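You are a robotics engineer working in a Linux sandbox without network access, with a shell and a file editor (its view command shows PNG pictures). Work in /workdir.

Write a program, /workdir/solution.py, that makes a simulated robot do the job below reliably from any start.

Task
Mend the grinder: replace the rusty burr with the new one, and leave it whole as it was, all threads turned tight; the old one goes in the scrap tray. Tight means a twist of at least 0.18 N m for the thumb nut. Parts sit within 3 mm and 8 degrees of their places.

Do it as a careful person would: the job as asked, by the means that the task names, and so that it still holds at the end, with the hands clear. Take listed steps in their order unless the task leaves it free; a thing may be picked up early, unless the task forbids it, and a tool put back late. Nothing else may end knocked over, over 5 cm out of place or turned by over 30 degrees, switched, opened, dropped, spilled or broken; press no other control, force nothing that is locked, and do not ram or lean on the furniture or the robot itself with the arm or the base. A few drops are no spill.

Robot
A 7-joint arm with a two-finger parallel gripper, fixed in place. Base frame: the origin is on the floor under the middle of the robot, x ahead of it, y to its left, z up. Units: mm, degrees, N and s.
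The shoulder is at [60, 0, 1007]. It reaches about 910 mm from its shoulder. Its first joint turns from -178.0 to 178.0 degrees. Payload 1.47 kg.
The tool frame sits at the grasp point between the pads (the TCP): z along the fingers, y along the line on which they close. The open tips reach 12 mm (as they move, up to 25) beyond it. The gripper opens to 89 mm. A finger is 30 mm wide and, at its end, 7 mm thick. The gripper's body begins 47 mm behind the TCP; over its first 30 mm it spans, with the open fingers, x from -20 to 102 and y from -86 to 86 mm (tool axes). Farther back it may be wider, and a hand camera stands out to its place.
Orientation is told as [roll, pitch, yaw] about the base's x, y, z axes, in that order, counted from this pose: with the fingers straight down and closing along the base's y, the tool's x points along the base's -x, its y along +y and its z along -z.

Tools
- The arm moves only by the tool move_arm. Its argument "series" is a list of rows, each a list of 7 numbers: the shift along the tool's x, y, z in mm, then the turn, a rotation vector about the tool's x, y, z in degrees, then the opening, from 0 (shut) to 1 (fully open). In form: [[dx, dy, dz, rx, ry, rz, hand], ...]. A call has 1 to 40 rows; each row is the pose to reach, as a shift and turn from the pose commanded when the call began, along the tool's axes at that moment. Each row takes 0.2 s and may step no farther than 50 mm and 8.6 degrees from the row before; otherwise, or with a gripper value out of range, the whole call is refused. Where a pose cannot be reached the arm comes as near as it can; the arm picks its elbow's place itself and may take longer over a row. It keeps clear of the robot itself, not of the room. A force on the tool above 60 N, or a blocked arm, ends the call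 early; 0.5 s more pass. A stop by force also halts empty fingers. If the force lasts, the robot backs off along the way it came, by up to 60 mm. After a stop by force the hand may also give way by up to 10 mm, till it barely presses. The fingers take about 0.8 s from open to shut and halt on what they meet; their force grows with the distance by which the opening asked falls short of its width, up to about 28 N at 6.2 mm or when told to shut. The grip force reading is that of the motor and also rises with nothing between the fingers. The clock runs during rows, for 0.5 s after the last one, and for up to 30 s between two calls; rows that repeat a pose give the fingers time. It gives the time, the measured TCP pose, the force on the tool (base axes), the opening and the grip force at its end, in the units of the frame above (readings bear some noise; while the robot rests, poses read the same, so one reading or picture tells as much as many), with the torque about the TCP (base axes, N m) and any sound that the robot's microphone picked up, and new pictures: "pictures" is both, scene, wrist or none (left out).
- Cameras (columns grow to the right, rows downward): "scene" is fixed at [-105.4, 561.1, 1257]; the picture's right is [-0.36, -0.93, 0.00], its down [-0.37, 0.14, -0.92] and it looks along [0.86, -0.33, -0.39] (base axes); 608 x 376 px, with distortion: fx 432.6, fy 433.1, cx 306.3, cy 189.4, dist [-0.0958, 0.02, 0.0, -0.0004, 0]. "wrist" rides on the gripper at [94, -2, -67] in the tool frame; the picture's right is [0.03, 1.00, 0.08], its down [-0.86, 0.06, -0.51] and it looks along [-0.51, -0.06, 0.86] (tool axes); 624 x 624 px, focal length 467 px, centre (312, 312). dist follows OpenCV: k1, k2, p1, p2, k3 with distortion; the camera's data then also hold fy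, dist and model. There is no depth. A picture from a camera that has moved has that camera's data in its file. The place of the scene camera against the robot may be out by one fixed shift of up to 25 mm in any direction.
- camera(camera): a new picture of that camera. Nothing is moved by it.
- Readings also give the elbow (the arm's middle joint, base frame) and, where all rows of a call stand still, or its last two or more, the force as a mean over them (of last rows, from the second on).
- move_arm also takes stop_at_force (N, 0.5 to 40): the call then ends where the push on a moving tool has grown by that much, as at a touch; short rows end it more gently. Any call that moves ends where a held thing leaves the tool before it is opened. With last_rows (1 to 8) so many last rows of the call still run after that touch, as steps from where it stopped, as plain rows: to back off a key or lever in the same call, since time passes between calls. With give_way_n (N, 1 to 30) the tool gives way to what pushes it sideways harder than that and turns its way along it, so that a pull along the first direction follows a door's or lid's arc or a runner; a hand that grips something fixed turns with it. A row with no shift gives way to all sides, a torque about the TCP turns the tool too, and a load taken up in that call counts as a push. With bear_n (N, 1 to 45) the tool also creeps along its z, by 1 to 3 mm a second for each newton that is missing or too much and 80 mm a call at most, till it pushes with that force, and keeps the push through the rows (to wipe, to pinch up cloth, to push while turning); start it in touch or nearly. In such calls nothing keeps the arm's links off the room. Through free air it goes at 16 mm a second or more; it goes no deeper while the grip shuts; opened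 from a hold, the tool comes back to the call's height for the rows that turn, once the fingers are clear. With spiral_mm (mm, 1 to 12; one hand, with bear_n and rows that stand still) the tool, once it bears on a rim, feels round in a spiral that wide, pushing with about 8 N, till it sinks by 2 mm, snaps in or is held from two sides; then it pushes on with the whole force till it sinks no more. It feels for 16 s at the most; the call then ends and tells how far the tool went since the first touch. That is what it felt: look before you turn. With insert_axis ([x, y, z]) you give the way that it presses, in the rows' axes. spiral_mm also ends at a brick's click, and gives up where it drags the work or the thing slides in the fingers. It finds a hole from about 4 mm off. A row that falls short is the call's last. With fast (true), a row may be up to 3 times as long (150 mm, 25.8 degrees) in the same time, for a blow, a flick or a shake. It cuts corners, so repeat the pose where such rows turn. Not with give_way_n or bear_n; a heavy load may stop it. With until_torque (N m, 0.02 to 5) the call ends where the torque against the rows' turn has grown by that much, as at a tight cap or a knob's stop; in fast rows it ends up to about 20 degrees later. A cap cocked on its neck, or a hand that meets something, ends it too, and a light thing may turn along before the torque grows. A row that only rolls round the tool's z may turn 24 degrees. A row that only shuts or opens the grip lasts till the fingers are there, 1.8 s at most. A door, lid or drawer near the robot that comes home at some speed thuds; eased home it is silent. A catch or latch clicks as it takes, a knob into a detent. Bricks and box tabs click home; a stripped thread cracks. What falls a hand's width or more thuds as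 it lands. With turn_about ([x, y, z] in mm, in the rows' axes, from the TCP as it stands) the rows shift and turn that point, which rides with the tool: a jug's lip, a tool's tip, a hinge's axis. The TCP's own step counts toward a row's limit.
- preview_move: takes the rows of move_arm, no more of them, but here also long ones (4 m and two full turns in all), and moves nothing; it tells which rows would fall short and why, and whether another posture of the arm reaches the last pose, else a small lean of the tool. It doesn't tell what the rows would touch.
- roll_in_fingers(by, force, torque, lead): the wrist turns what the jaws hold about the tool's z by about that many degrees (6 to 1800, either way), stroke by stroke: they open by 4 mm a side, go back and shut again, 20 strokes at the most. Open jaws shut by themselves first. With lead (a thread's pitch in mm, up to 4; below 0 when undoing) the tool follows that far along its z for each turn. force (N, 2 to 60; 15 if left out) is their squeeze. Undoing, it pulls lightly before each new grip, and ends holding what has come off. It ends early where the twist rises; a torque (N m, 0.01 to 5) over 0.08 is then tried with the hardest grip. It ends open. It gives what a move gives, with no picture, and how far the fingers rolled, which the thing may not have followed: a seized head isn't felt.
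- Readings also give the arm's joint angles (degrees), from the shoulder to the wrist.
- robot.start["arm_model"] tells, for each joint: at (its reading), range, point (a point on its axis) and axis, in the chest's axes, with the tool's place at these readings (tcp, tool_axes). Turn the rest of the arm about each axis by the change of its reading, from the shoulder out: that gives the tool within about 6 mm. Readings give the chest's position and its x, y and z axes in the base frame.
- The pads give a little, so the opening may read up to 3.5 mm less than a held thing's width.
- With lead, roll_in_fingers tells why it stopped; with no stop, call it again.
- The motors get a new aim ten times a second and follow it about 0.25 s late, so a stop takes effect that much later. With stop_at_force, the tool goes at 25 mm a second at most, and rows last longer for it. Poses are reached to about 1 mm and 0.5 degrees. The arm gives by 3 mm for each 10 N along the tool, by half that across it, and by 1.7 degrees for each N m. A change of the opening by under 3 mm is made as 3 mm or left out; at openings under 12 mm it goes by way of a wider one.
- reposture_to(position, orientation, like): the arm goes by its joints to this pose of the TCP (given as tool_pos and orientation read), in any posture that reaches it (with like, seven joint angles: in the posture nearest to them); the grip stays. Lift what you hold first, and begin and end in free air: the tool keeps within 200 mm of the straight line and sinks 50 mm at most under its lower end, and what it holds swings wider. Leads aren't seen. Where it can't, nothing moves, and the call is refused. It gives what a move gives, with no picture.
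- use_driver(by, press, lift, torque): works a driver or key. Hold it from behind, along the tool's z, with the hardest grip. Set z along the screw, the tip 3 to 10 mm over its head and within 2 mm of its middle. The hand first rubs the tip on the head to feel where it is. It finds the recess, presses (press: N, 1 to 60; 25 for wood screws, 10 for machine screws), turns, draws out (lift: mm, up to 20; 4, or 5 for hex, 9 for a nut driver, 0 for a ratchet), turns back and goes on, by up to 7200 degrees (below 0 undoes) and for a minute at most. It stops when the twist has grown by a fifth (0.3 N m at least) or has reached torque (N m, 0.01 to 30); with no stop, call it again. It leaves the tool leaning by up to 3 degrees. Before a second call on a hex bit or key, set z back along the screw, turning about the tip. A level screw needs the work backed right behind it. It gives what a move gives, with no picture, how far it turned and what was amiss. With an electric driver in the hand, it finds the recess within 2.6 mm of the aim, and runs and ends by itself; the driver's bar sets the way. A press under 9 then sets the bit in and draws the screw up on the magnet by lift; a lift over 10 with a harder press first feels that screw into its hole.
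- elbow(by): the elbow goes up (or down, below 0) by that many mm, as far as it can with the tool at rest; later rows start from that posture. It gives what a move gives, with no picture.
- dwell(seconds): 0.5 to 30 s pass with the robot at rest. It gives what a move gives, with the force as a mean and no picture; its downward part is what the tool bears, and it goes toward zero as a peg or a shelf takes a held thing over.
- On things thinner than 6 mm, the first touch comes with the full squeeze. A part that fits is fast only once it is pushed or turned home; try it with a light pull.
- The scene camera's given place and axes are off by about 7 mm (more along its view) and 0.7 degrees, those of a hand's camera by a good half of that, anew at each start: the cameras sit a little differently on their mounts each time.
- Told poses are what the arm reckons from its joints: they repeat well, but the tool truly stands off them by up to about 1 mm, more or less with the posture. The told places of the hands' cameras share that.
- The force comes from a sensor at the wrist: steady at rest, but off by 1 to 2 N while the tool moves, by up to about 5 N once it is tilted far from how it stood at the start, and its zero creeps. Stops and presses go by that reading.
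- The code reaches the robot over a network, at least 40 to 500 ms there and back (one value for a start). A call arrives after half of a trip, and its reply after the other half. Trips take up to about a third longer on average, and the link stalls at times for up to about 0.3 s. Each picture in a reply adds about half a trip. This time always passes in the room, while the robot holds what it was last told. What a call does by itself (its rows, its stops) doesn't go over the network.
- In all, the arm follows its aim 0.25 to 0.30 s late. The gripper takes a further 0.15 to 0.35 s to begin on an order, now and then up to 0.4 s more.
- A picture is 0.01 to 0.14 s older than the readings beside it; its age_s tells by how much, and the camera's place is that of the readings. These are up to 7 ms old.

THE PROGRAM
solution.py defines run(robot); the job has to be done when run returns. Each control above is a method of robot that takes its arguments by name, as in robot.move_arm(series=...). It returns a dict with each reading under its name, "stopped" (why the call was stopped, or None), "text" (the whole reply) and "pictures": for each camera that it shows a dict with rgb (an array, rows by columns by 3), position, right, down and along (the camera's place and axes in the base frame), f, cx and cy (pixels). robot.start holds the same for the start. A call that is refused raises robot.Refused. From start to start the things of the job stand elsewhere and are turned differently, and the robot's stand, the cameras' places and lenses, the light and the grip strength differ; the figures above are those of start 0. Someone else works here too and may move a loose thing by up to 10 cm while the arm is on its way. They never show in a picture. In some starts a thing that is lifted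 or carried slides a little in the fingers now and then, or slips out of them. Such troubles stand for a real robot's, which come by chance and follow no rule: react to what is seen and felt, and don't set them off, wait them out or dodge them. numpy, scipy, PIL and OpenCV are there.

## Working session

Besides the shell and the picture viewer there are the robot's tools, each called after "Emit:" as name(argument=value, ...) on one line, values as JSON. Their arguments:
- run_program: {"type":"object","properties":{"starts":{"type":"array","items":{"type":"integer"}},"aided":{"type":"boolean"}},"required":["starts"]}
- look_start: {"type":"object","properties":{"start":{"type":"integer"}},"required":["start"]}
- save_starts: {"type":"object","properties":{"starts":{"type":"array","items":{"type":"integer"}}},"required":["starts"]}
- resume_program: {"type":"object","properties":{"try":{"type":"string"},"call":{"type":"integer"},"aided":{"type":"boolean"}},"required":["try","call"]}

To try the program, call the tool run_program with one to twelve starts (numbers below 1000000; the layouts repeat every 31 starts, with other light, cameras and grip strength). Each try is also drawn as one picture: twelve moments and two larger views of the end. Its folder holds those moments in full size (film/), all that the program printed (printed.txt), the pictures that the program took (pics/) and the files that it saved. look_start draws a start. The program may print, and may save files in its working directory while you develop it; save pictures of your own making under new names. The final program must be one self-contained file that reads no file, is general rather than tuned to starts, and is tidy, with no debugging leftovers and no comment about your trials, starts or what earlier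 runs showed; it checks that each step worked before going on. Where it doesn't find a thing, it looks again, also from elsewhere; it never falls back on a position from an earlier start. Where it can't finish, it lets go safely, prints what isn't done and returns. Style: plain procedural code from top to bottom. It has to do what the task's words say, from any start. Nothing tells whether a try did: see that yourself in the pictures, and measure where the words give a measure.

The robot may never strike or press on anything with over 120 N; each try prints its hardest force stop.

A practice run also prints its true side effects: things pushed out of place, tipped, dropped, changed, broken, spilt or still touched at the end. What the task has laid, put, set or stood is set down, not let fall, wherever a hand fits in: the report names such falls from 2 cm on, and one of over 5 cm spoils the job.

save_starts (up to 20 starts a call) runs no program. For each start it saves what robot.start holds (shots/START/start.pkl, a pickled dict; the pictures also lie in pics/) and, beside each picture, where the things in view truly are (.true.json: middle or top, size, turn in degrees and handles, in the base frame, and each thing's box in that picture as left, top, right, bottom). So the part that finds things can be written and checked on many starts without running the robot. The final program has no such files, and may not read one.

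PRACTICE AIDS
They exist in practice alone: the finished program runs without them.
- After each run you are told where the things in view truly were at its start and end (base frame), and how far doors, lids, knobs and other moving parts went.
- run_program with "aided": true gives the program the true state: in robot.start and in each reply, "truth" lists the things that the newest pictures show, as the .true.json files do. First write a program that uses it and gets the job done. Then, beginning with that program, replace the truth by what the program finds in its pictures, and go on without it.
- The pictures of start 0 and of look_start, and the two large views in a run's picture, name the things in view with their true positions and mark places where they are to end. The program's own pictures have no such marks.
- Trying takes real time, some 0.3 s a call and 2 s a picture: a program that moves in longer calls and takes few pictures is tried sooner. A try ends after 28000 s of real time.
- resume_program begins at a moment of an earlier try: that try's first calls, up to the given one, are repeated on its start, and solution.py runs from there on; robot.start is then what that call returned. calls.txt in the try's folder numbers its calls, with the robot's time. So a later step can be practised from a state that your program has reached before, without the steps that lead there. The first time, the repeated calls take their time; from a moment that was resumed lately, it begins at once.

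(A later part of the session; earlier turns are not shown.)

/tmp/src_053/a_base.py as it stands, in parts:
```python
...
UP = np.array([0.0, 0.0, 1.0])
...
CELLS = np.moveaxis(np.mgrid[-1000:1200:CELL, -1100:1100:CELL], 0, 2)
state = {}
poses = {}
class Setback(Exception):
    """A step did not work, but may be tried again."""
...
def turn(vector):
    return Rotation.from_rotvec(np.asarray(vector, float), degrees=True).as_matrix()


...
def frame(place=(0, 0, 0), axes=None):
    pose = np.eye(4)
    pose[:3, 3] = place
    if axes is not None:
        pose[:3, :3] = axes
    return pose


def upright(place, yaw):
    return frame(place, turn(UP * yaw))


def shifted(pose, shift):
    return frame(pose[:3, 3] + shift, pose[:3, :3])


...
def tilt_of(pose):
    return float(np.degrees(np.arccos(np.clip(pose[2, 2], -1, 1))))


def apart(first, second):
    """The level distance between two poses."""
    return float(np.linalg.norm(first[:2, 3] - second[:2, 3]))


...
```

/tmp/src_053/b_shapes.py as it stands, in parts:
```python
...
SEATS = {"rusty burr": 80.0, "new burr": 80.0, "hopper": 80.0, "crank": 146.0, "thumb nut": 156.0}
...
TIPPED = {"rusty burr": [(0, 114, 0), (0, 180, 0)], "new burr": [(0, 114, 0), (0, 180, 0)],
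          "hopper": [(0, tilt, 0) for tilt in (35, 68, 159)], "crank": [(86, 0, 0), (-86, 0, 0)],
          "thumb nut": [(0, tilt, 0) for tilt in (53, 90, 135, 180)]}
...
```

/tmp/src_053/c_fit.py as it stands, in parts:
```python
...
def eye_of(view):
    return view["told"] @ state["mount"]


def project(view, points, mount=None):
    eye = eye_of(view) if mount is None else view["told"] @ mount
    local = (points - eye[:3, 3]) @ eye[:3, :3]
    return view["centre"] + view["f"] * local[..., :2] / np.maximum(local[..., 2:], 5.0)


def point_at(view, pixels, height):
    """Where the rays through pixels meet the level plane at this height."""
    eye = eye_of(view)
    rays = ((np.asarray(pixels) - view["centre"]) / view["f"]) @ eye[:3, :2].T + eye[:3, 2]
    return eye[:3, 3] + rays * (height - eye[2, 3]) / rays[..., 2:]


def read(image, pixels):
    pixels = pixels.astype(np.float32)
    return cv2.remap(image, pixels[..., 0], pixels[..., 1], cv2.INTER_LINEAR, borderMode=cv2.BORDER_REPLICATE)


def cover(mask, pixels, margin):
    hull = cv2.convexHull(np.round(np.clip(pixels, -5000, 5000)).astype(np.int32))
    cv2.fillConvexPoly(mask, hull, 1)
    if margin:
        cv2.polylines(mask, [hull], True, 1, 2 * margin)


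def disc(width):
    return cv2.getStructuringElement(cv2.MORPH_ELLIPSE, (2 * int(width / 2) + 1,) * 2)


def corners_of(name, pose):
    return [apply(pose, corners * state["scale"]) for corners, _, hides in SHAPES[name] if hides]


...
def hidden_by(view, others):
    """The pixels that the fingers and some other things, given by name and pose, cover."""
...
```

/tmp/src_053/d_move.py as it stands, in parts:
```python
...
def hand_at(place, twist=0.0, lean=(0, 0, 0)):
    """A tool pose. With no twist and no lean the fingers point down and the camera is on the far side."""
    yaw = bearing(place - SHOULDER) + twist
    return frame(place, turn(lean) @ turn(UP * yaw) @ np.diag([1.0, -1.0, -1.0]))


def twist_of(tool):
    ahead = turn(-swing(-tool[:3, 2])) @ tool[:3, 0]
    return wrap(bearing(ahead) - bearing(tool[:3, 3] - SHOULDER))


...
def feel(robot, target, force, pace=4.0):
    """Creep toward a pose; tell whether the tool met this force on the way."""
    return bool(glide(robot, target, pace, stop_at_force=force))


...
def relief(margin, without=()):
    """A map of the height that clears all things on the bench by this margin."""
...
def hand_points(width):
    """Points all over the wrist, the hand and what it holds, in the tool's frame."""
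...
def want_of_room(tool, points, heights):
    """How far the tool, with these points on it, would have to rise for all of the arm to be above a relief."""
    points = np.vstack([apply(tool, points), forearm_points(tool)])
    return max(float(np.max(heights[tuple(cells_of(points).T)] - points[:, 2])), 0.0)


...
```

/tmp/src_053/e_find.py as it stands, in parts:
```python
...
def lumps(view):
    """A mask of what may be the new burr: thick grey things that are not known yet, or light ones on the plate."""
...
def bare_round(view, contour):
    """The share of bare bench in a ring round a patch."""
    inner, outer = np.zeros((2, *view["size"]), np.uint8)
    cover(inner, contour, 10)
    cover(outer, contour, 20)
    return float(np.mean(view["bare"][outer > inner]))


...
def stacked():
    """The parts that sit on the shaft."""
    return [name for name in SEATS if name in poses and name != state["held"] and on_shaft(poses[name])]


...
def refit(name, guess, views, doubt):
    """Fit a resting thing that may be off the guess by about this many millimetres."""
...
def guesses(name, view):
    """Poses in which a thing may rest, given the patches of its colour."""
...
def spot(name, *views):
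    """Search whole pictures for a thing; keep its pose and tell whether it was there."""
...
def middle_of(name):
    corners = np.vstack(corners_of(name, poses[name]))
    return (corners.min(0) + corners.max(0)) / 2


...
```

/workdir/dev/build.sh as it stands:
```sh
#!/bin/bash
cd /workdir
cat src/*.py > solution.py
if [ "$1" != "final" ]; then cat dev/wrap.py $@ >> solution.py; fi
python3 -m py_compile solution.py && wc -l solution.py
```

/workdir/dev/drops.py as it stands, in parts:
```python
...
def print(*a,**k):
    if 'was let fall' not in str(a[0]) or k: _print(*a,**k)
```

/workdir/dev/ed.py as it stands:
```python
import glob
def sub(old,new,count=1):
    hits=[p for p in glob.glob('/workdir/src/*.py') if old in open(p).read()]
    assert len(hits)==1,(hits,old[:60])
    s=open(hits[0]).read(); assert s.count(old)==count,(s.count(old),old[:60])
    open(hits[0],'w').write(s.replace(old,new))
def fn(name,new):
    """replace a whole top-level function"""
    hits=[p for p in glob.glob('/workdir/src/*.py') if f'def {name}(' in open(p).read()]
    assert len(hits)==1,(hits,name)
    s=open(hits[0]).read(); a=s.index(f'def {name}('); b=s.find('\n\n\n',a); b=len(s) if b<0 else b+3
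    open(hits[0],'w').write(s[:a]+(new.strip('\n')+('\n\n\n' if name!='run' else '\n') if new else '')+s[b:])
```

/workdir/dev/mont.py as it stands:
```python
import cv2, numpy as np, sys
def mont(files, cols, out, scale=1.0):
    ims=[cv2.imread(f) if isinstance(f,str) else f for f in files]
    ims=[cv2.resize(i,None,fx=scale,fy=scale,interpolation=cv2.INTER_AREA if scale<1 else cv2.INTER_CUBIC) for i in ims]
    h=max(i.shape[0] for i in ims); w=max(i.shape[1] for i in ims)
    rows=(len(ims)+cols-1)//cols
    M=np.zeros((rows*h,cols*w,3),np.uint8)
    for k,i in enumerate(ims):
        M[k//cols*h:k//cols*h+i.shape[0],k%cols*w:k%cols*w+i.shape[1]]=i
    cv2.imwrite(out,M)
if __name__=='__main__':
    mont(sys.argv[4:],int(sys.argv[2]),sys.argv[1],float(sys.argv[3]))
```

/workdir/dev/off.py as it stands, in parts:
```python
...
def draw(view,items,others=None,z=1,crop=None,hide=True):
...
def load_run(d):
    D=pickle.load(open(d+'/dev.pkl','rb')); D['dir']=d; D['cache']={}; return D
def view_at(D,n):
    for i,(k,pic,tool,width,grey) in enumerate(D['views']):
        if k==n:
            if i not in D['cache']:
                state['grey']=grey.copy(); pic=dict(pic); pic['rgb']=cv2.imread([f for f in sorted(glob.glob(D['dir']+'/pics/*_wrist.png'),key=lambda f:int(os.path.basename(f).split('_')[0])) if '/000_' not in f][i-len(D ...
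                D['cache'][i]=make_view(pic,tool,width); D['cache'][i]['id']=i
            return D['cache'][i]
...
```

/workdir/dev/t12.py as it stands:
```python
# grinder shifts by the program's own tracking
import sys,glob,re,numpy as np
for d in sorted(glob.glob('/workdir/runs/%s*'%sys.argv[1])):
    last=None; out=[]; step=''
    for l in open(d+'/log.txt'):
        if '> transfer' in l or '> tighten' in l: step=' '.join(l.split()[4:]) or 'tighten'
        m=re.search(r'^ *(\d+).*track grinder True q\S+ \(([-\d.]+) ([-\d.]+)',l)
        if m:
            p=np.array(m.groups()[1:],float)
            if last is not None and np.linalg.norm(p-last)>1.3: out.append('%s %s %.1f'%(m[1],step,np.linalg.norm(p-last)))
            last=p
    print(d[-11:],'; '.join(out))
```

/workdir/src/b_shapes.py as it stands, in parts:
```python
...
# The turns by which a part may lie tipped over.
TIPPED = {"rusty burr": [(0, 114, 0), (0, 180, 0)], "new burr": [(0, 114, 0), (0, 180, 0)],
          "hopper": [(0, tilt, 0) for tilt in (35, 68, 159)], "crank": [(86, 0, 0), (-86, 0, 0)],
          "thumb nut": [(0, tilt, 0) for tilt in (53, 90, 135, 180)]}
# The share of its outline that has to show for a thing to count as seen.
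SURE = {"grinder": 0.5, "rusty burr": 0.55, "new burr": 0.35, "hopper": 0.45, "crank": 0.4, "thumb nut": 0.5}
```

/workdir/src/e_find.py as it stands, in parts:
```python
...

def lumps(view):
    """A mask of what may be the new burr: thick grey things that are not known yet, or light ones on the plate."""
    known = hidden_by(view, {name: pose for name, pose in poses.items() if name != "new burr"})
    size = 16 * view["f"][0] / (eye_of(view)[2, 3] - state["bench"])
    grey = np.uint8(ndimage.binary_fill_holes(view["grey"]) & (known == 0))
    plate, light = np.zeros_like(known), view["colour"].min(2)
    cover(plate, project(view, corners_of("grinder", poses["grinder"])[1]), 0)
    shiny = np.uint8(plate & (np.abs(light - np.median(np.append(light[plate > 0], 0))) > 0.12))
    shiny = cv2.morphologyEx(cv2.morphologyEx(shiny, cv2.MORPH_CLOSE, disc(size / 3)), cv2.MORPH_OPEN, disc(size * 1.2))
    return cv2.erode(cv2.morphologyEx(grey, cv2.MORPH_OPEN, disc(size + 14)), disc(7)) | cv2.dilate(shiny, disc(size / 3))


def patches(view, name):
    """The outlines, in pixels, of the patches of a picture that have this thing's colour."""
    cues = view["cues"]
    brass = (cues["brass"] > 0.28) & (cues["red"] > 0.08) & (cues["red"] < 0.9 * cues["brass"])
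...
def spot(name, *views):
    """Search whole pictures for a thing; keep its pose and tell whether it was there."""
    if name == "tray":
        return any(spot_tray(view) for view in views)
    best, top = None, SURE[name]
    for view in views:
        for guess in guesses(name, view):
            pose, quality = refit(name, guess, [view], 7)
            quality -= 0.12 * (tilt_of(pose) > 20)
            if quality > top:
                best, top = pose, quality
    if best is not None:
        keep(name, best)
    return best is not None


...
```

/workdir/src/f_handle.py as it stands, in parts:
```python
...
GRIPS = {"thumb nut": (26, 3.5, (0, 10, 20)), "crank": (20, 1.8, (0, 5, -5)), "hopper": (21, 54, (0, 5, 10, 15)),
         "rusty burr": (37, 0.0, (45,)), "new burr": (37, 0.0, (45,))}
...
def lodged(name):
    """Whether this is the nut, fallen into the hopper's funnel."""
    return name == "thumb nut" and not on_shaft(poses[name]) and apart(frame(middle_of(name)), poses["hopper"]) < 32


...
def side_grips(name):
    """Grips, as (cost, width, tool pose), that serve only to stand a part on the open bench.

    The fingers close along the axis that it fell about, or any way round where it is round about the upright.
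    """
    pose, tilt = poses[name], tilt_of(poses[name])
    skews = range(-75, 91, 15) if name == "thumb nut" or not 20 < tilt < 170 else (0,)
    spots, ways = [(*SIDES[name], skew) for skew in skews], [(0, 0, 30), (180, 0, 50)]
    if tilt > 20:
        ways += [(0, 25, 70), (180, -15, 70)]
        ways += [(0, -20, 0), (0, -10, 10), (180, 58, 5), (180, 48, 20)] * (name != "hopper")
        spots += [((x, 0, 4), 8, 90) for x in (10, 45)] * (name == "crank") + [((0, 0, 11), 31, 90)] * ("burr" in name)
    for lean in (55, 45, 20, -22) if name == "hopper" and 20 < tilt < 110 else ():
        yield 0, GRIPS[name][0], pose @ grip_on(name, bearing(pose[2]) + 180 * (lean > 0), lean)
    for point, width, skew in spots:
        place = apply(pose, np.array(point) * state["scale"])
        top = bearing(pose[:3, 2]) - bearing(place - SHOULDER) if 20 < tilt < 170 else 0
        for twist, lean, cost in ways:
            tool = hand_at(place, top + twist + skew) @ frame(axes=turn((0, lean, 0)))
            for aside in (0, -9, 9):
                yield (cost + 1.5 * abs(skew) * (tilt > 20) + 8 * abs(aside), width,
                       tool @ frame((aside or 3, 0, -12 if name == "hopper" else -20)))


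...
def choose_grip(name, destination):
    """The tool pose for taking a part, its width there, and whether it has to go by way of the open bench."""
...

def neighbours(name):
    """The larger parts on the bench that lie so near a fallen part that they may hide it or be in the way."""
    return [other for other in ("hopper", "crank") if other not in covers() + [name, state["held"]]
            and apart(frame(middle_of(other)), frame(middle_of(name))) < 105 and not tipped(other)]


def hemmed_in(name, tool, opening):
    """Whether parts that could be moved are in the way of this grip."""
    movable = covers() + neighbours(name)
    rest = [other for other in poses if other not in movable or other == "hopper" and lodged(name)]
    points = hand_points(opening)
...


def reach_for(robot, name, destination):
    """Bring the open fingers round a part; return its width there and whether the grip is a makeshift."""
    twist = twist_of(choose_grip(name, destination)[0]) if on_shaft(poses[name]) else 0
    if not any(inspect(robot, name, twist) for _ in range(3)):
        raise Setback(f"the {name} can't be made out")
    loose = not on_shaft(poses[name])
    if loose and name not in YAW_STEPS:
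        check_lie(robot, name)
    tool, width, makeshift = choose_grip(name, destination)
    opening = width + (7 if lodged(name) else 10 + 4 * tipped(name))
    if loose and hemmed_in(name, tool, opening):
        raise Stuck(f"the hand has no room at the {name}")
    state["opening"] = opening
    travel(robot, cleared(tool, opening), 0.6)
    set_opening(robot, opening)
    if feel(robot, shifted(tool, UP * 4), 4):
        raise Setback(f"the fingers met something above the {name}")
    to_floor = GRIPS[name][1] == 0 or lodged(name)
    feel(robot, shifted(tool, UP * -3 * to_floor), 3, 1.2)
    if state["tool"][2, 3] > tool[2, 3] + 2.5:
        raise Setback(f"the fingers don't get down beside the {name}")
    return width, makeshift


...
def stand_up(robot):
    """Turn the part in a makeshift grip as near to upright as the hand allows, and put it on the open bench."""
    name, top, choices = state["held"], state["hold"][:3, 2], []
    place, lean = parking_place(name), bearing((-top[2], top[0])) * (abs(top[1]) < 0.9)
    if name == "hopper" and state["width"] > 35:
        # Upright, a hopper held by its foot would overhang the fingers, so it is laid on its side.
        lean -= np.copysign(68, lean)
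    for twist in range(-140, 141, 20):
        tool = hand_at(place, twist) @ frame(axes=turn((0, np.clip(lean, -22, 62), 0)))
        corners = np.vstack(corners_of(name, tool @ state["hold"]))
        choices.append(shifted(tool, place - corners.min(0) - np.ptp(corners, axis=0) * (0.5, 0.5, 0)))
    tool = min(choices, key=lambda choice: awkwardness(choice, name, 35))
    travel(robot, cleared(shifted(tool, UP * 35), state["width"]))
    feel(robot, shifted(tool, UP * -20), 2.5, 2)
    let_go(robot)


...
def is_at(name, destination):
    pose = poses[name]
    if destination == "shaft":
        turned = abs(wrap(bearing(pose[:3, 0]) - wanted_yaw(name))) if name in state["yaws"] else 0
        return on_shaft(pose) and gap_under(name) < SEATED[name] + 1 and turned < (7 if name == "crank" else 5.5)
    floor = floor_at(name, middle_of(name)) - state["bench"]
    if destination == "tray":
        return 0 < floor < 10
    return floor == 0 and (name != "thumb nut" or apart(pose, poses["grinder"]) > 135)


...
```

```bash
cd /workdir && python3 - <<'E'
exec(open('dev/ed.py').read())
fn('patches','''
def claimed(view, name):
    """A mask of the grinder's wooden sides and of the other loose parts, whose colours may run into this thing's."""
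    body, top = np.zeros((2, *view["size"]), np.uint8)
    base, plate = corners_of("grinder", poses["grinder"])[:2]
    cover(body, project(view, np.vstack([base, plate])), 4)
    cover(top, project(view, plate), 0)
    loose = SEATS.keys() & poses.keys() - {name, "hopper", *stacked()}
    return hidden_by(view, {other: poses[other] for other in loose}) | (body > top * (name != "tray"))


def patches(view, name):
    """The outlines, in pixels, of the patches of a picture that have this thing's colour."""
    cues, found = view["cues"], {}
    brass = (cues["brass"] > 0.28) & (cues["red"] > 0.08) & (cues["red"] < 0.9 * cues["brass"])
    masks = {"tray": view["steel"], "thumb nut": brass, "grinder": brass, "hopper": cues["green"] > 0.2,
             "rusty burr": cues["red"] > 0.25, "crank": (cues["red"] > 0.35) & (cues["brass"] < 0.35)}
    mask = masks[name] if name in masks else lumps(view)
    mask = cv2.medianBlur((mask & (hidden_by(view, {}) == 0)).astype(np.uint8), 3)
    mask = cv2.morphologyEx(mask, cv2.MORPH_CLOSE, np.ones((7, 7), np.uint8))
    for part in [mask] if name in ("grinder", "hopper") else [mask, np.uint8(mask > claimed(view, name))]:
        for contour in cv2.findContours(part, cv2.RETR_LIST, cv2.CHAIN_APPROX_NONE)[0]:
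            whole = 2 < contour.min() and np.all(contour < np.array(view["size"][::-1]) - 3)
            if cv2.contourArea(contour, True) < -10 and (whole or name == "hopper"):
                found[cv2.boundingRect(contour)] = contour[:, 0].astype(np.float32)
    return list(found.values())
''')
sub('''TIPPED = {"rusty burr": [(0, 114, 0), (0, 180, 0)], "new burr": [(0, 114, 0), (0, 180, 0)],
          "hopper": [(0, tilt, 0) for tilt in (35, 68, 159)], "crank": [(86, 0, 0), (-86, 0, 0)],
          "thumb nut": [(0, tilt, 0) for tilt in (53, 90, 135, 180)]}
''','''TIPPED = {name: [(0, tilt, 0) for tilt in tilts] for name, tilts in [
    ("rusty burr", (32, 114, 180)), ("new burr", (32, 114, 180)), ("hopper", (35, 68, 159)),
    ("thumb nut", (53, 90, 135, 180))]}
TIPPED["crank"] = [(86, 0, 0), (-86, 0, 0), (0, -160, 0)]
''')
sub('''            quality -= 0.12 * (tilt_of(pose) > 20)''','''            quality -= 0.12 * (tilt_of(guess) > 20)''')
fn('neighbours','''
def neighbours(name):
    """The parts, easier to take than this one, that lie so near that they may hide it or be in the way."""
    order = ["hopper", "crank", "thumb nut", "new burr", "rusty burr"]
    gaps = {other: np.linalg.norm(np.vstack(corners_of(other, poses[other]))[:, :2] - middle_of(name)[:2], axis=1).min()
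            for other in order[:order.index(name)] if other not in stacked()}
    return sorted((other for other in gaps if gaps[other] < 55), key=gaps.get, reverse=True)
''')
sub('''    return floor == 0 and (name != "thumb nut" or apart(pose, poses["grinder"]) > 135)''','''    return floor == 0 and apart(frame(middle_of(name)), poses["grinder"]) > 135''')
sub('''        lean -= np.copysign(68, lean)
    for twist in range(-140, 141, 20):
        tool = hand_at(place, twist) @ frame(axes=turn((0, np.clip(lean, -22, 62), 0)))
''','''        lean -= np.copysign(68, lean)
    overturned = name == "crank" and tilt_of(poses[name]) > 130
    for twist in range(-140, 141, 20):
        tool = hand_at(place, twist) @ frame(axes=turn((25, 0, 0) if overturned else (0, np.clip(lean, -22, 62), 0)))
''')
sub('''        spots += [((x, 0, 4), 8, 90) for x in (10, 45)] * (name == "crank") + [((0, 0, 11), 31, 90)] * ("burr" in name)
''','''        spots += [((x, 0, 4), 8, 90) for x in (10, 45)] * (name == "crank" and tilt < 130)
        spots += [((0, 0, 11), 31, 90)] * ("burr" in name)
''')
E
cat >> dev/off.py <<'E'
def at_call(D,n):
    """state as of the last snapshot before call n"""
    _,_,blob=[s for s in D['snaps'] if s and s[0]<=n][-1]; st,ps=pickle.loads(blob); state.update(st); poses.clear(); poses.update(ps)
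def try_spot(D,n,name,ims,crop=300):
    at_call(D,n); poses[name]=upright((*poses[name][:2,3]+150,state['bench']),0); v=view_at(D,n); t=time.time(); ok=spot(name,v); t=time.time()-t; s=''
    if ok:
        tool,w,m=choose_grip(name,'bench'); s='q%.2f %s t%.0f | grip w%.0f makeshift %s twist %.0f lean %.0f want %.0f hemmed %s %s'%(refit(name,poses[name],[v],3)[1],middle_of(name).round(),tilt_of(poses[name]),w,m,twist_of(tool),180-tilt_of(tool),want_of_room(tool,hand_points(w+10),relief(0,[name])),hemmed_in(name,tool,w+10),neighbours(name))
        ims.append(draw(v,{name:poses[name]},z=2,crop=crop,hide=False))
    print(D['dir'][-2:],n,name,ok,'%.1fs'%t,s)
E
cat > /tmp/t.py <<'E'
exec(open('/workdir/dev/off.py').read())
ims=[]
for s,name,ns in ((88,'rusty burr',(224,226)),(91,'rusty burr',(238,242)),(92,'rusty burr',(186,188)),(96,'crank',(133,141,143)),(97,'rusty burr',(167,169,171))):
    D=load_run('/workdir/runs/053_start%d'%s)
    for n in ns: try_spot(D,n,name,ims,240)
D=load_run('/workdir/runs/053_start92')
for n in (159,161,163,165,167): at_call(D,n); print(n,spot('tray',view_at(D,n)),poses['tray'][:3,3])
mont(ims,6,'/tmp/m.png')
E
python3 /tmp/t.py
```

```text
88 224 rusty burr True 0.2s q0.93 [500. 489. 762.] t179 | grip w37 makeshift True twist -45 lean 10 want 0 hemmed False ['crank']
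88 226 rusty burr True 0.2s q0.93 [500. 490. 762.] t0 | grip w37 makeshift True twist -60 lean 0 want 0 hemmed False ['crank']
91 238 rusty burr False 0.0s 
91 242 rusty burr True 0.2s q0.89 [469. 336. 767.] t33 | grip w38 makeshift True twist 113 lean 0 want 0 hemmed True ['thumb nut']
92 186 rusty burr True 0.2s q0.95 [448. 432. 748.] t0 | grip w36 makeshift False twist -46 lean 45 want 0 hemmed False ['new burr']
92 188 rusty burr True 0.2s q0.98 [448. 433. 748.] t0 | grip w36 makeshift False twist -46 lean 45 want 0 hemmed False ['new burr']
96 133 crank True 2.4s q0.82 [468. 423. 754.] t159 | grip w23 makeshift True twist 52 lean 58 want 0 hemmed False []
96 141 crank True 1.3s q0.84 [468. 424. 754.] t160 | grip w23 makeshift True twist 51 lean 58 want 0 hemmed False []
96 143 crank True 2.3s q0.76 [480. 424. 754.] t164 | grip w23 makeshift True twist 41 lean 58 want 0 hemmed False []
97 167 rusty burr True 0.2s q0.98 [524. 315. 757.] t29 | grip w36 makeshift True twist -33 lean 20 want 68 hemmed False ['crank']
97 169 rusty burr True 0.4s q0.71 [527. 310. 752.] t0 | grip w36 makeshift False twist 91 lean 45 want 0 hemmed False ['crank']
97 171 rusty burr True 0.2s q1.00 [524. 314. 752.] t180 | grip w36 makeshift True twist -89 lean 15 want 0 hemmed False ['crank']
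159 False [569.53 286.53 735.49]
161 False [569.53 286.53 735.49]
163 False [569.53 286.53 735.49]
165 False [569.53 286.53 735.49]
167 False [569.53 286.53 735.49]
```

View /tmp/m.png

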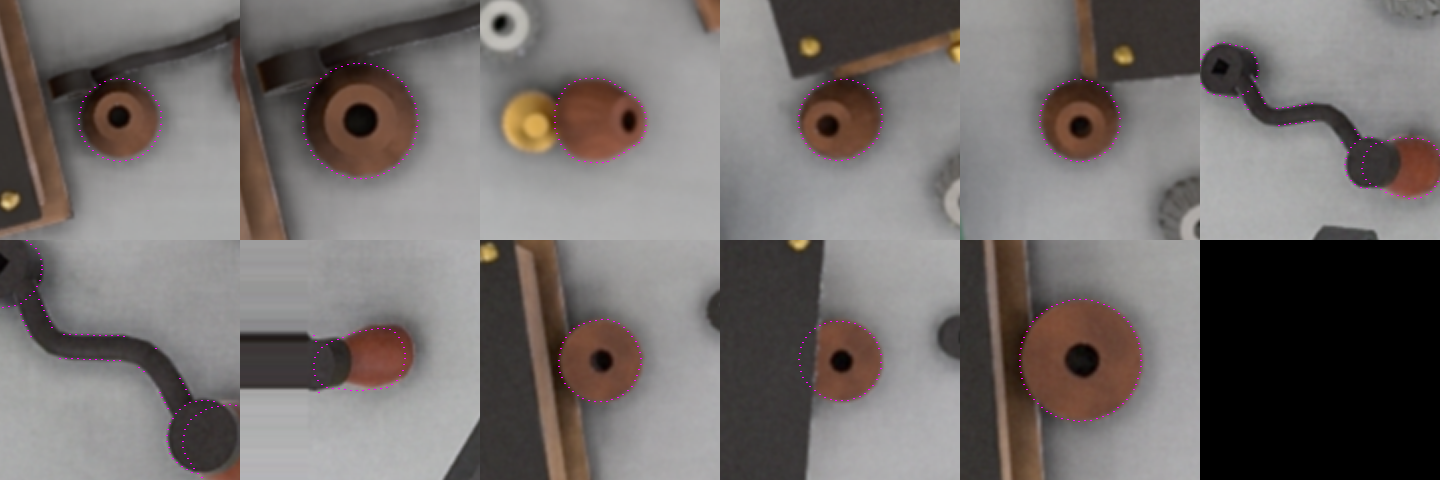

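```bash
cd /workdir && python3 - <<'E'
exec(open('dev/ed.py').read())
sub('''    if feel(robot, shifted(tool, UP * 4), 4):
        raise Setback(f"the fingers met something above the {name}")
    to_floor = GRIPS[name][1] == 0 or lodged(name)
    feel(robot, shifted(tool, UP * -3 * to_floor), 3, 1.2)
    if state["tool"][2, 3] > tool[2, 3] + 2.5:
        raise Setback(f"the fingers don't get down beside the {name}")
''','''    if not feel(robot, shifted(tool, UP * 4), 4):
        to_floor = GRIPS[name][1] == 0 or lodged(name)
        feel(robot, shifted(tool, UP * -3 * to_floor), 3, 1.2)
    if state["tool"][2, 3] > tool[2, 3] + 2.5:
        raise (Stuck if loose and neighbours(name) else Setback)(f"the fingers don't get down beside the {name}")
''')
E
grep -c "spot tray False" runs/05*/log.txt | grep -v ":0"
cat > /tmp/t.py <<'E'
exec(open('/workdir/dev/off.py').read())
ims=[]
D=load_run('/workdir/runs/053_start92')
for n in (159,161,163,165):
    at_call(D,n); v=view_at(D,n); im=draw(v,{},hide=False); im[v['bare']]=im[v['bare']]//2+np.uint8([100,40,0])
    for c in patches(v,'tray'):
        cv2.polylines(im,[c.astype(np.int32)],True,(0,0,255),2); rim = point_at(v, c, state["bench"] + 22)[:, :2].astype(np.float32); m,s,y=cv2.minAreaRect(rim)
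        if max(s)>80: print(n,np.round(m),np.round(s),bare_round(v,c))
    ims.append(cv2.resize(im,(380,380),interpolation=cv2.INTER_AREA))
mont(ims,4,'/tmp/m.png')
E
python3 /tmp/t.py
```

```text
runs/053_start92/log.txt:5
159 [591. 310.] [212. 122.] 0.8116474799264777
159 [582. 305.] [181. 120.] 0.7491713888591895
161 [317. 350.] [82.  3.] 0.38590844062947066
161 [591. 307.] [210. 122.] 0.8087557603686636
161 [583. 304.] [181. 119.] 0.7376058041112454
163 [577. 302.] [170. 123.] 0.3067851125746669
165 [337. 162.] [ 72. 154.] 0.0
165 [588. 308.] [211. 124.] 0.7133030678222589
165 [577. 302.] [185. 121.] 0.734629294755877
```

View /tmp/m.png

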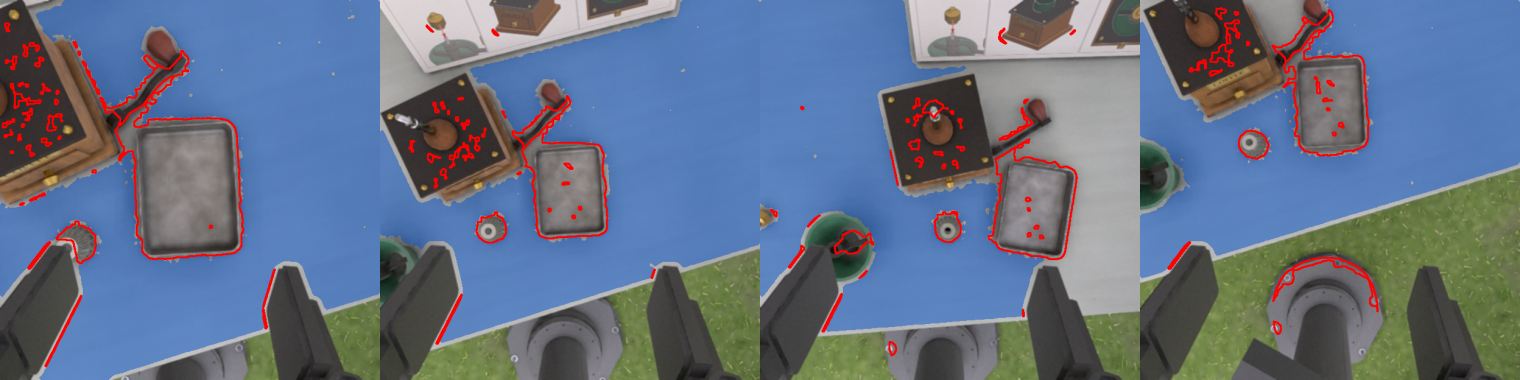

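```bash
cd /workdir && python3 - <<'E'
exec(open('dev/ed.py').read())
sub('''    return hidden_by(view, {other: poses[other] for other in loose}) | (body > top * (name != "tray"))
''','''    parts = hidden_by(view, {other: poses[other] for other in loose})
    return cv2.dilate(parts | body, disc(19)) if name == "tray" else parts | (body > top)
''')
E
python3 /tmp/t.py
cat > /tmp/t2.py <<'E'
exec(open('/workdir/dev/off.py').read())
import re
# survey regression: tray and new burr from the first views
for d in sorted(glob.glob('/workdir/runs/05[123]_*'))[int(sys.argv[1])::2]:
    D=load_run(d); _,_,blob=D['snaps'][0]; st,ps=pickle.loads(blob); state.update(st); poses.clear(); poses.update(ps); old={k:poses.pop(k) for k in ('tray','new burr')}
    state['bare']=np.zeros(CELLS.shape[:2],bool)
    n=int([l for l in open(d+'/log.txt') if 'calibrate True' in l][0].split()[0]); V=[view_at(D,v[0]) for v in D['views'] if v[0]<=n][:-3]
    print(d[-2:],[(k,spot(k,*V) and '%.1f t%.0f'%(apart(poses[k],old[k]),tilt_of(poses[k]))) for k in old])
E
python3 /tmp/t2.py 0 > /tmp/a.txt & python3 /tmp/t2.py 1 > /tmp/b.txt; wait; sort /tmp/a.txt /tmp/b.txt | tr -d "[]()'," | paste - - 
```

```text
159 [591. 310.] [212. 122.] 0.8116474799264777
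159 [572. 295.] [152. 115.] 0.8270642201834862
161 [317. 350.] [82.  3.] 0.38590844062947066
161 [591. 307.] [210. 122.] 0.8087557603686636
161 [570. 292.] [147. 113.] 0.8248706338939198
163 [568. 291.] [143. 115.] 0.321330975727375
165 [337. 162.] [ 72. 154.] 0.0
165 [588. 308.] [211. 124.] 0.7133030678222589
165 [565. 290.] [152. 114.] 0.8198968074814575
67 tray 0.0 t0 new burr 0.1 t0	68 tray 0.0 t0 new burr 0.0 t0
69 tray 0.0 t0 new burr 0.0 t0	70 tray 0.0 t0 new burr 0.0 t0
71 tray 0.0 t0 new burr 0.0 t0	72 tray 0.0 t0 new burr 4.0 t0
73 tray 0.0 t0 new burr 0.2 t0	74 tray 0.0 t0 new burr 0.3 t0
75 tray 0.0 t0 new burr 0.0 t0	76 tray 0.0 t0 new burr 0.0 t0
77 tray 0.0 t0 new burr 0.3 t0	77 tray 0.0 t0 new burr 0.5 t0
78 tray 0.0 t0 new burr 0.0 t0	79 tray 0.0 t0 new burr 0.1 t0
80 tray 0.0 t0 new burr 0.0 t0	81 tray 0.0 t0 new burr 11.5 t30
82 tray 0.0 t0 new burr 0.1 t0	83 tray 0.0 t0 new burr 0.1 t0
84 tray 0.0 t0 new burr 0.0 t0	85 tray 0.0 t0 new burr 0.1 t0
86 tray 0.0 t0 new burr 0.0 t0	87 tray 0.0 t0 new burr 0.0 t0
88 tray 0.0 t0 new burr 0.0 t0	89 tray 0.0 t0 new burr 0.0 t0
90 tray 0.0 t0 new burr 0.0 t0	91 tray 0.0 t0 new burr 0.0 t0
92 tray 0.0 t0 new burr 0.0 t0	93 tray 0.0 t0 new burr 0.0 t0
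94 tray 0.0 t0 new burr 0.0 t0	95 tray 0.0 t0 new burr 0.0 t0
96 tray 0.0 t0 new burr 0.0 t0	97 tray 0.0 t0 new burr 0.0 t0
```

```bash
cd /workdir && cat > /tmp/t.py <<'E'
exec(open('/workdir/dev/off.py').read())
ims=[]
for d in ('052_start81','051_start72'):
    d='/workdir/runs/'+d
    D=load_run(d); _,_,blob=D['snaps'][0]; st,ps=pickle.loads(blob); state.update(st); poses.clear(); poses.update(ps); old={k:poses.pop(k) for k in ('new burr',)}
    state['bare']=np.zeros(CELLS.shape[:2],bool)
    n=int([l for l in open(d+'/log.txt') if 'calibrate True' in l][0].split()[0]); V=[view_at(D,v[0]) for v in D['views'] if v[0]<=n][:-3]
    for i,v in enumerate(V):
        R={}
        for g in guesses('new burr',v):
            p,q=refit('new burr',g,[v],7); t=round(tilt_of(g))
            if q>R.get(t,(0,))[0]: R[t]=(round(q,2),round(apart(p,old['new burr']),1),round(apart(g,old['new burr']),1),p)
        print(d[-2:],i,{t:r[:3] for t,r in R.items()})
        for t in (0,32):
            if t in R: ims.append(draw(v,{'new burr':R[t][3]},z=3,crop=220,hide=True))
mont(ims,6,'/tmp/m.png')
E
python3 /tmp/t.py
```

```text
81 0 {0: (0.23, 202.0, 198.8), 32: (0.37, 198.4, 199.4), 114: (0.26, 194.2, 193.1), 180: (0.17, 203.1, 200.9)}
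81 1 {0: (0.18, 152.8, 152.8), 32: (0.23, 151.0, 148.6), 114: (0.29, 145.7, 145.4), 180: (0.17, 156.0, 153.0)}
81 2 {0: (0.56, 0.1, 0.3), 32: (0.7, 11.5, 6.2), 114: (0.5, 9.8, 6.3), 180: (0.42, 3.9, 1.7)}
81 3 {}
81 4 {0: (0.03, 156.8, 152.3), 32: (0.12, 149.6, 148.1), 114: (0.28, 158.3, 160.1), 180: (0.14, 155.6, 152.4)}
72 0 {0: (0.11, 188.0, 190.6), 32: (0.26, 180.4, 189.3), 114: (0.17, 195.2, 197.5), 180: (0.2, 193.9, 193.9)}
72 1 {0: (0.66, 3.1, 3.8), 32: (0.58, 11.7, 7.7), 114: (0.47, 10.2, 8.7), 180: (0.45, 6.9, 4.9)}
72 2 {0: (0.7, 0.0, 1.4), 32: (0.61, 1.8, 1.5), 114: (0.55, 9.6, 8.2), 180: (0.59, 5.9, 3.6)}
72 3 {0: (0.74, 4.0, 5.9), 32: (0.57, 5.3, 9.2), 114: (0.64, 13.4, 17.5), 180: (0.61, 8.5, 9.1)}
72 4 {}
```

View /tmp/m.png

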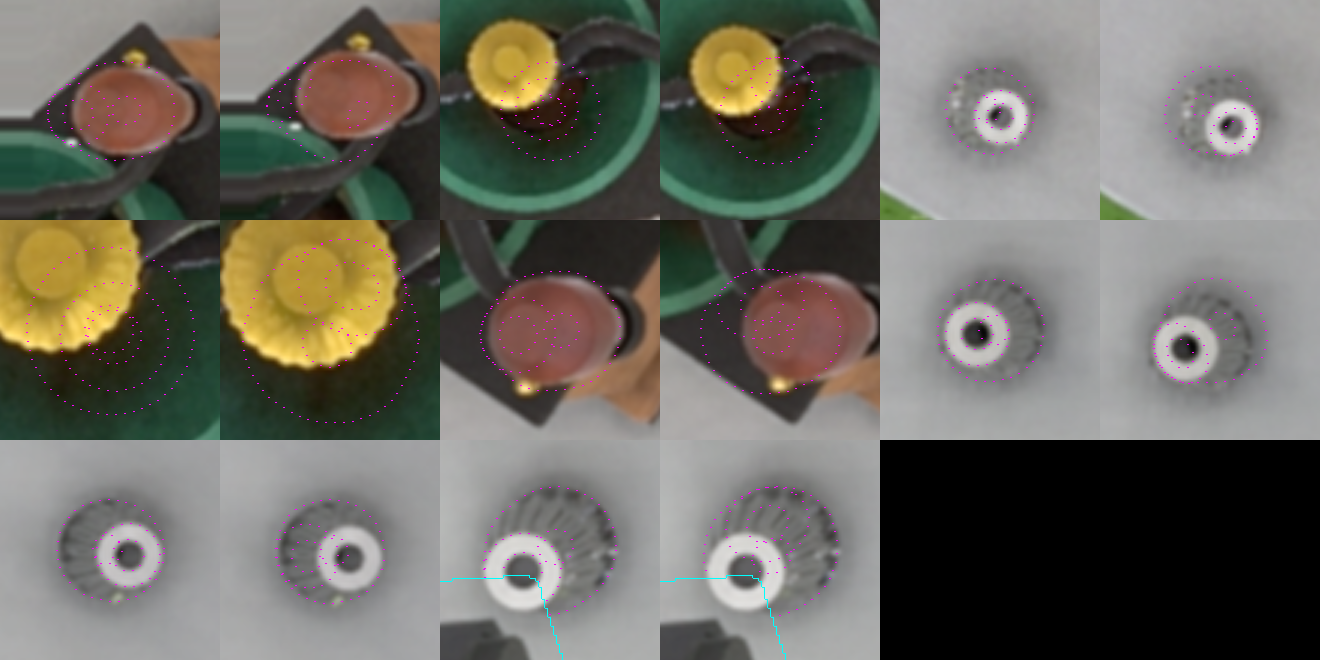

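```bash
cd /workdir && python3 - <<'E'
exec(open('dev/ed.py').read())
sub('''TIPPED = {name: [(0, tilt, 0) for tilt in tilts] for name, tilts in [
    ("rusty burr", (32, 114, 180)), ("new burr", (32, 114, 180)), ("hopper", (35, 68, 159)),
    ("thumb nut", (53, 90, 135, 180))]}
TIPPED["crank"] = [(86, 0, 0), (-86, 0, 0), (0, -160, 0)]
''','''TIPPED = {"rusty burr": [(0, tilt, 0) for tilt in (32, 114, 180)], "new burr": [(0, 114, 0), (0, 180, 0)],
          "hopper": [(0, tilt, 0) for tilt in (35, 68, 159)], "crank": [(86, 0, 0), (-86, 0, 0), (0, -160, 0)],
          "thumb nut": [(0, tilt, 0) for tilt in (53, 90, 135, 180)]}
''')
fn('lumps','''
def lumps(view):
    """A mask of what may be the new burr: thick grey things that are not known yet, or light ones on the plate."""
    known = hidden_by(view, {name: pose for name, pose in poses.items() if name != "new burr"})
    size = 16 * view["f"][0] / (eye_of(view)[2, 3] - state["bench"])
    grey = np.uint8(ndimage.binary_fill_holes(view["grey"]) & (known == 0))
    grey = cv2.erode(cv2.morphologyEx(grey, cv2.MORPH_OPEN, disc(size + 14)), disc(7))
    if set(stacked()) - {"new burr"}:
        return grey
    plate, light = np.zeros_like(known), view["colour"].min(2)
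    cover(plate, project(view, corners_of("grinder", poses["grinder"])[1]), 0)
    shiny = plate & (np.abs(light - np.median(np.append(light[plate > 0], 0))) > 0.12)
    shiny = cv2.morphologyEx(shiny, cv2.MORPH_CLOSE, disc(size / 3))
    return grey | cv2.dilate(cv2.morphologyEx(shiny, cv2.MORPH_OPEN, disc(size * 1.2)), disc(size / 3))
''')
E
cat > /tmp/t.py <<'E'
exec(open('/workdir/dev/off.py').read())
ims=[]
D=load_run('/workdir/runs/052_start81')
for n in (287,289): try_spot(D,n,'new burr',ims,240)
D=load_run('/workdir/runs/050_start62')
print([v[0] for v in D['views'] if v[0]>178][:8])
for n in [v[0] for v in D['views'] if v[0]>179][:4]:
    try_spot(D,n,'hopper',ims,240); ims.append(cv2.resize(draw(view_at(D,n),{},hide=False),(240,240),interpolation=cv2.INTER_AREA))
mont(ims,6,'/tmp/m.png')
E
python3 /tmp/t.py; grep -n "track grinder" runs/053_start89/log.txt | cut -c1-120 | awk '{print $1,$2,$6,$7,$8}' | uniq -f3 | head -30; python3 dev/t12.py 053
```

```text
81 287 new burr True 0.3s q0.78 [430. 420. 834.] t0 | grip w35 makeshift False twist -61 lean 45 want 0 hemmed False []
81 289 new burr True 0.3s q0.74 [430. 420. 834.] t0 | grip w35 makeshift False twist -61 lean 45 want 0 hemmed False []
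[184, 186, 188, 190, 192, 194, 196, 198]
62 184 hopper False 0.8s 
62 186 hopper False 0.8s 
62 188 hopper False 0.8s 
62 190 hopper False 0.8s 
6: 19 True q0.91 (239.1
10: 29 True q0.93 (238.9
12: 41 True q0.75 (239.2
15: 49 True q0.89 (239.2
18: 59 True q0.90 (239.3
21: 69 True q0.86 (239.1
24: 77 True q0.91 (239.1
30: 95 True q0.90 (239.3
33:105 189 q0.86 (239.2 540.9
43:123 231 q0.90 (239.1 541.0
80:181 355 q0.87 (243.9 546.1
125:269 556 q0.86 (243.3 546.3
128:278 579 q0.88 (243.7 546.1
148:318 668 q0.92 (243.8 546.1
151:327 690 q0.92 (244.0 546.1
182:393 837 q0.89 (243.9 545.9
186:403 857 q0.90 (243.6 546.1
196:421 893 q0.92 (243.9 546.0
199:429 905 q0.91 (243.9 546.1
202:431 908 q0.92 (243.8 546.1
206:439 921 q0.92 (243.9 546.0
208:452 941 q0.92 (243.9 545.9
210:465 962 q0.91 (243.9 545.8
212:475 978 q0.93 (244.2 546.1
214:486 996 q0.90 (243.8 545.9
216:496 1012 q0.90 (243.9 546.1
218:507 1030 q0.93 (243.9 545.9
222:525 1069 q0.90 (243.8 545.8
224:536 1091 q0.92 (244.2 546.0
226:547 1110 q0.92 (244.2 546.1
053_start86 
053_start87 
053_start88 
053_start89 181 rusty burr tray 7.0
053_start90 233 new burr shaft 1.9; 251 new burr shaft 1.6
053_start91 43 thumb nut bench 1.3
053_start92 
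053_start93 
053_start94 
053_start95 
053_start96 
053_start97 
```

View /tmp/m.png

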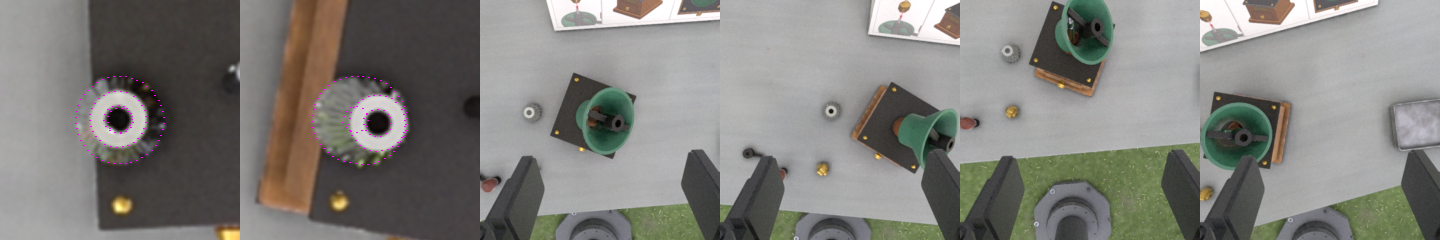

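```bash
cd /workdir && dev/build.sh dev/drops.py; rm -rf /tmp/src_054; cp -r src /tmp/src_054; awk 'length>120{print FILENAME": "FNR}' src/*.py
```

```text
1630 solution.py
```

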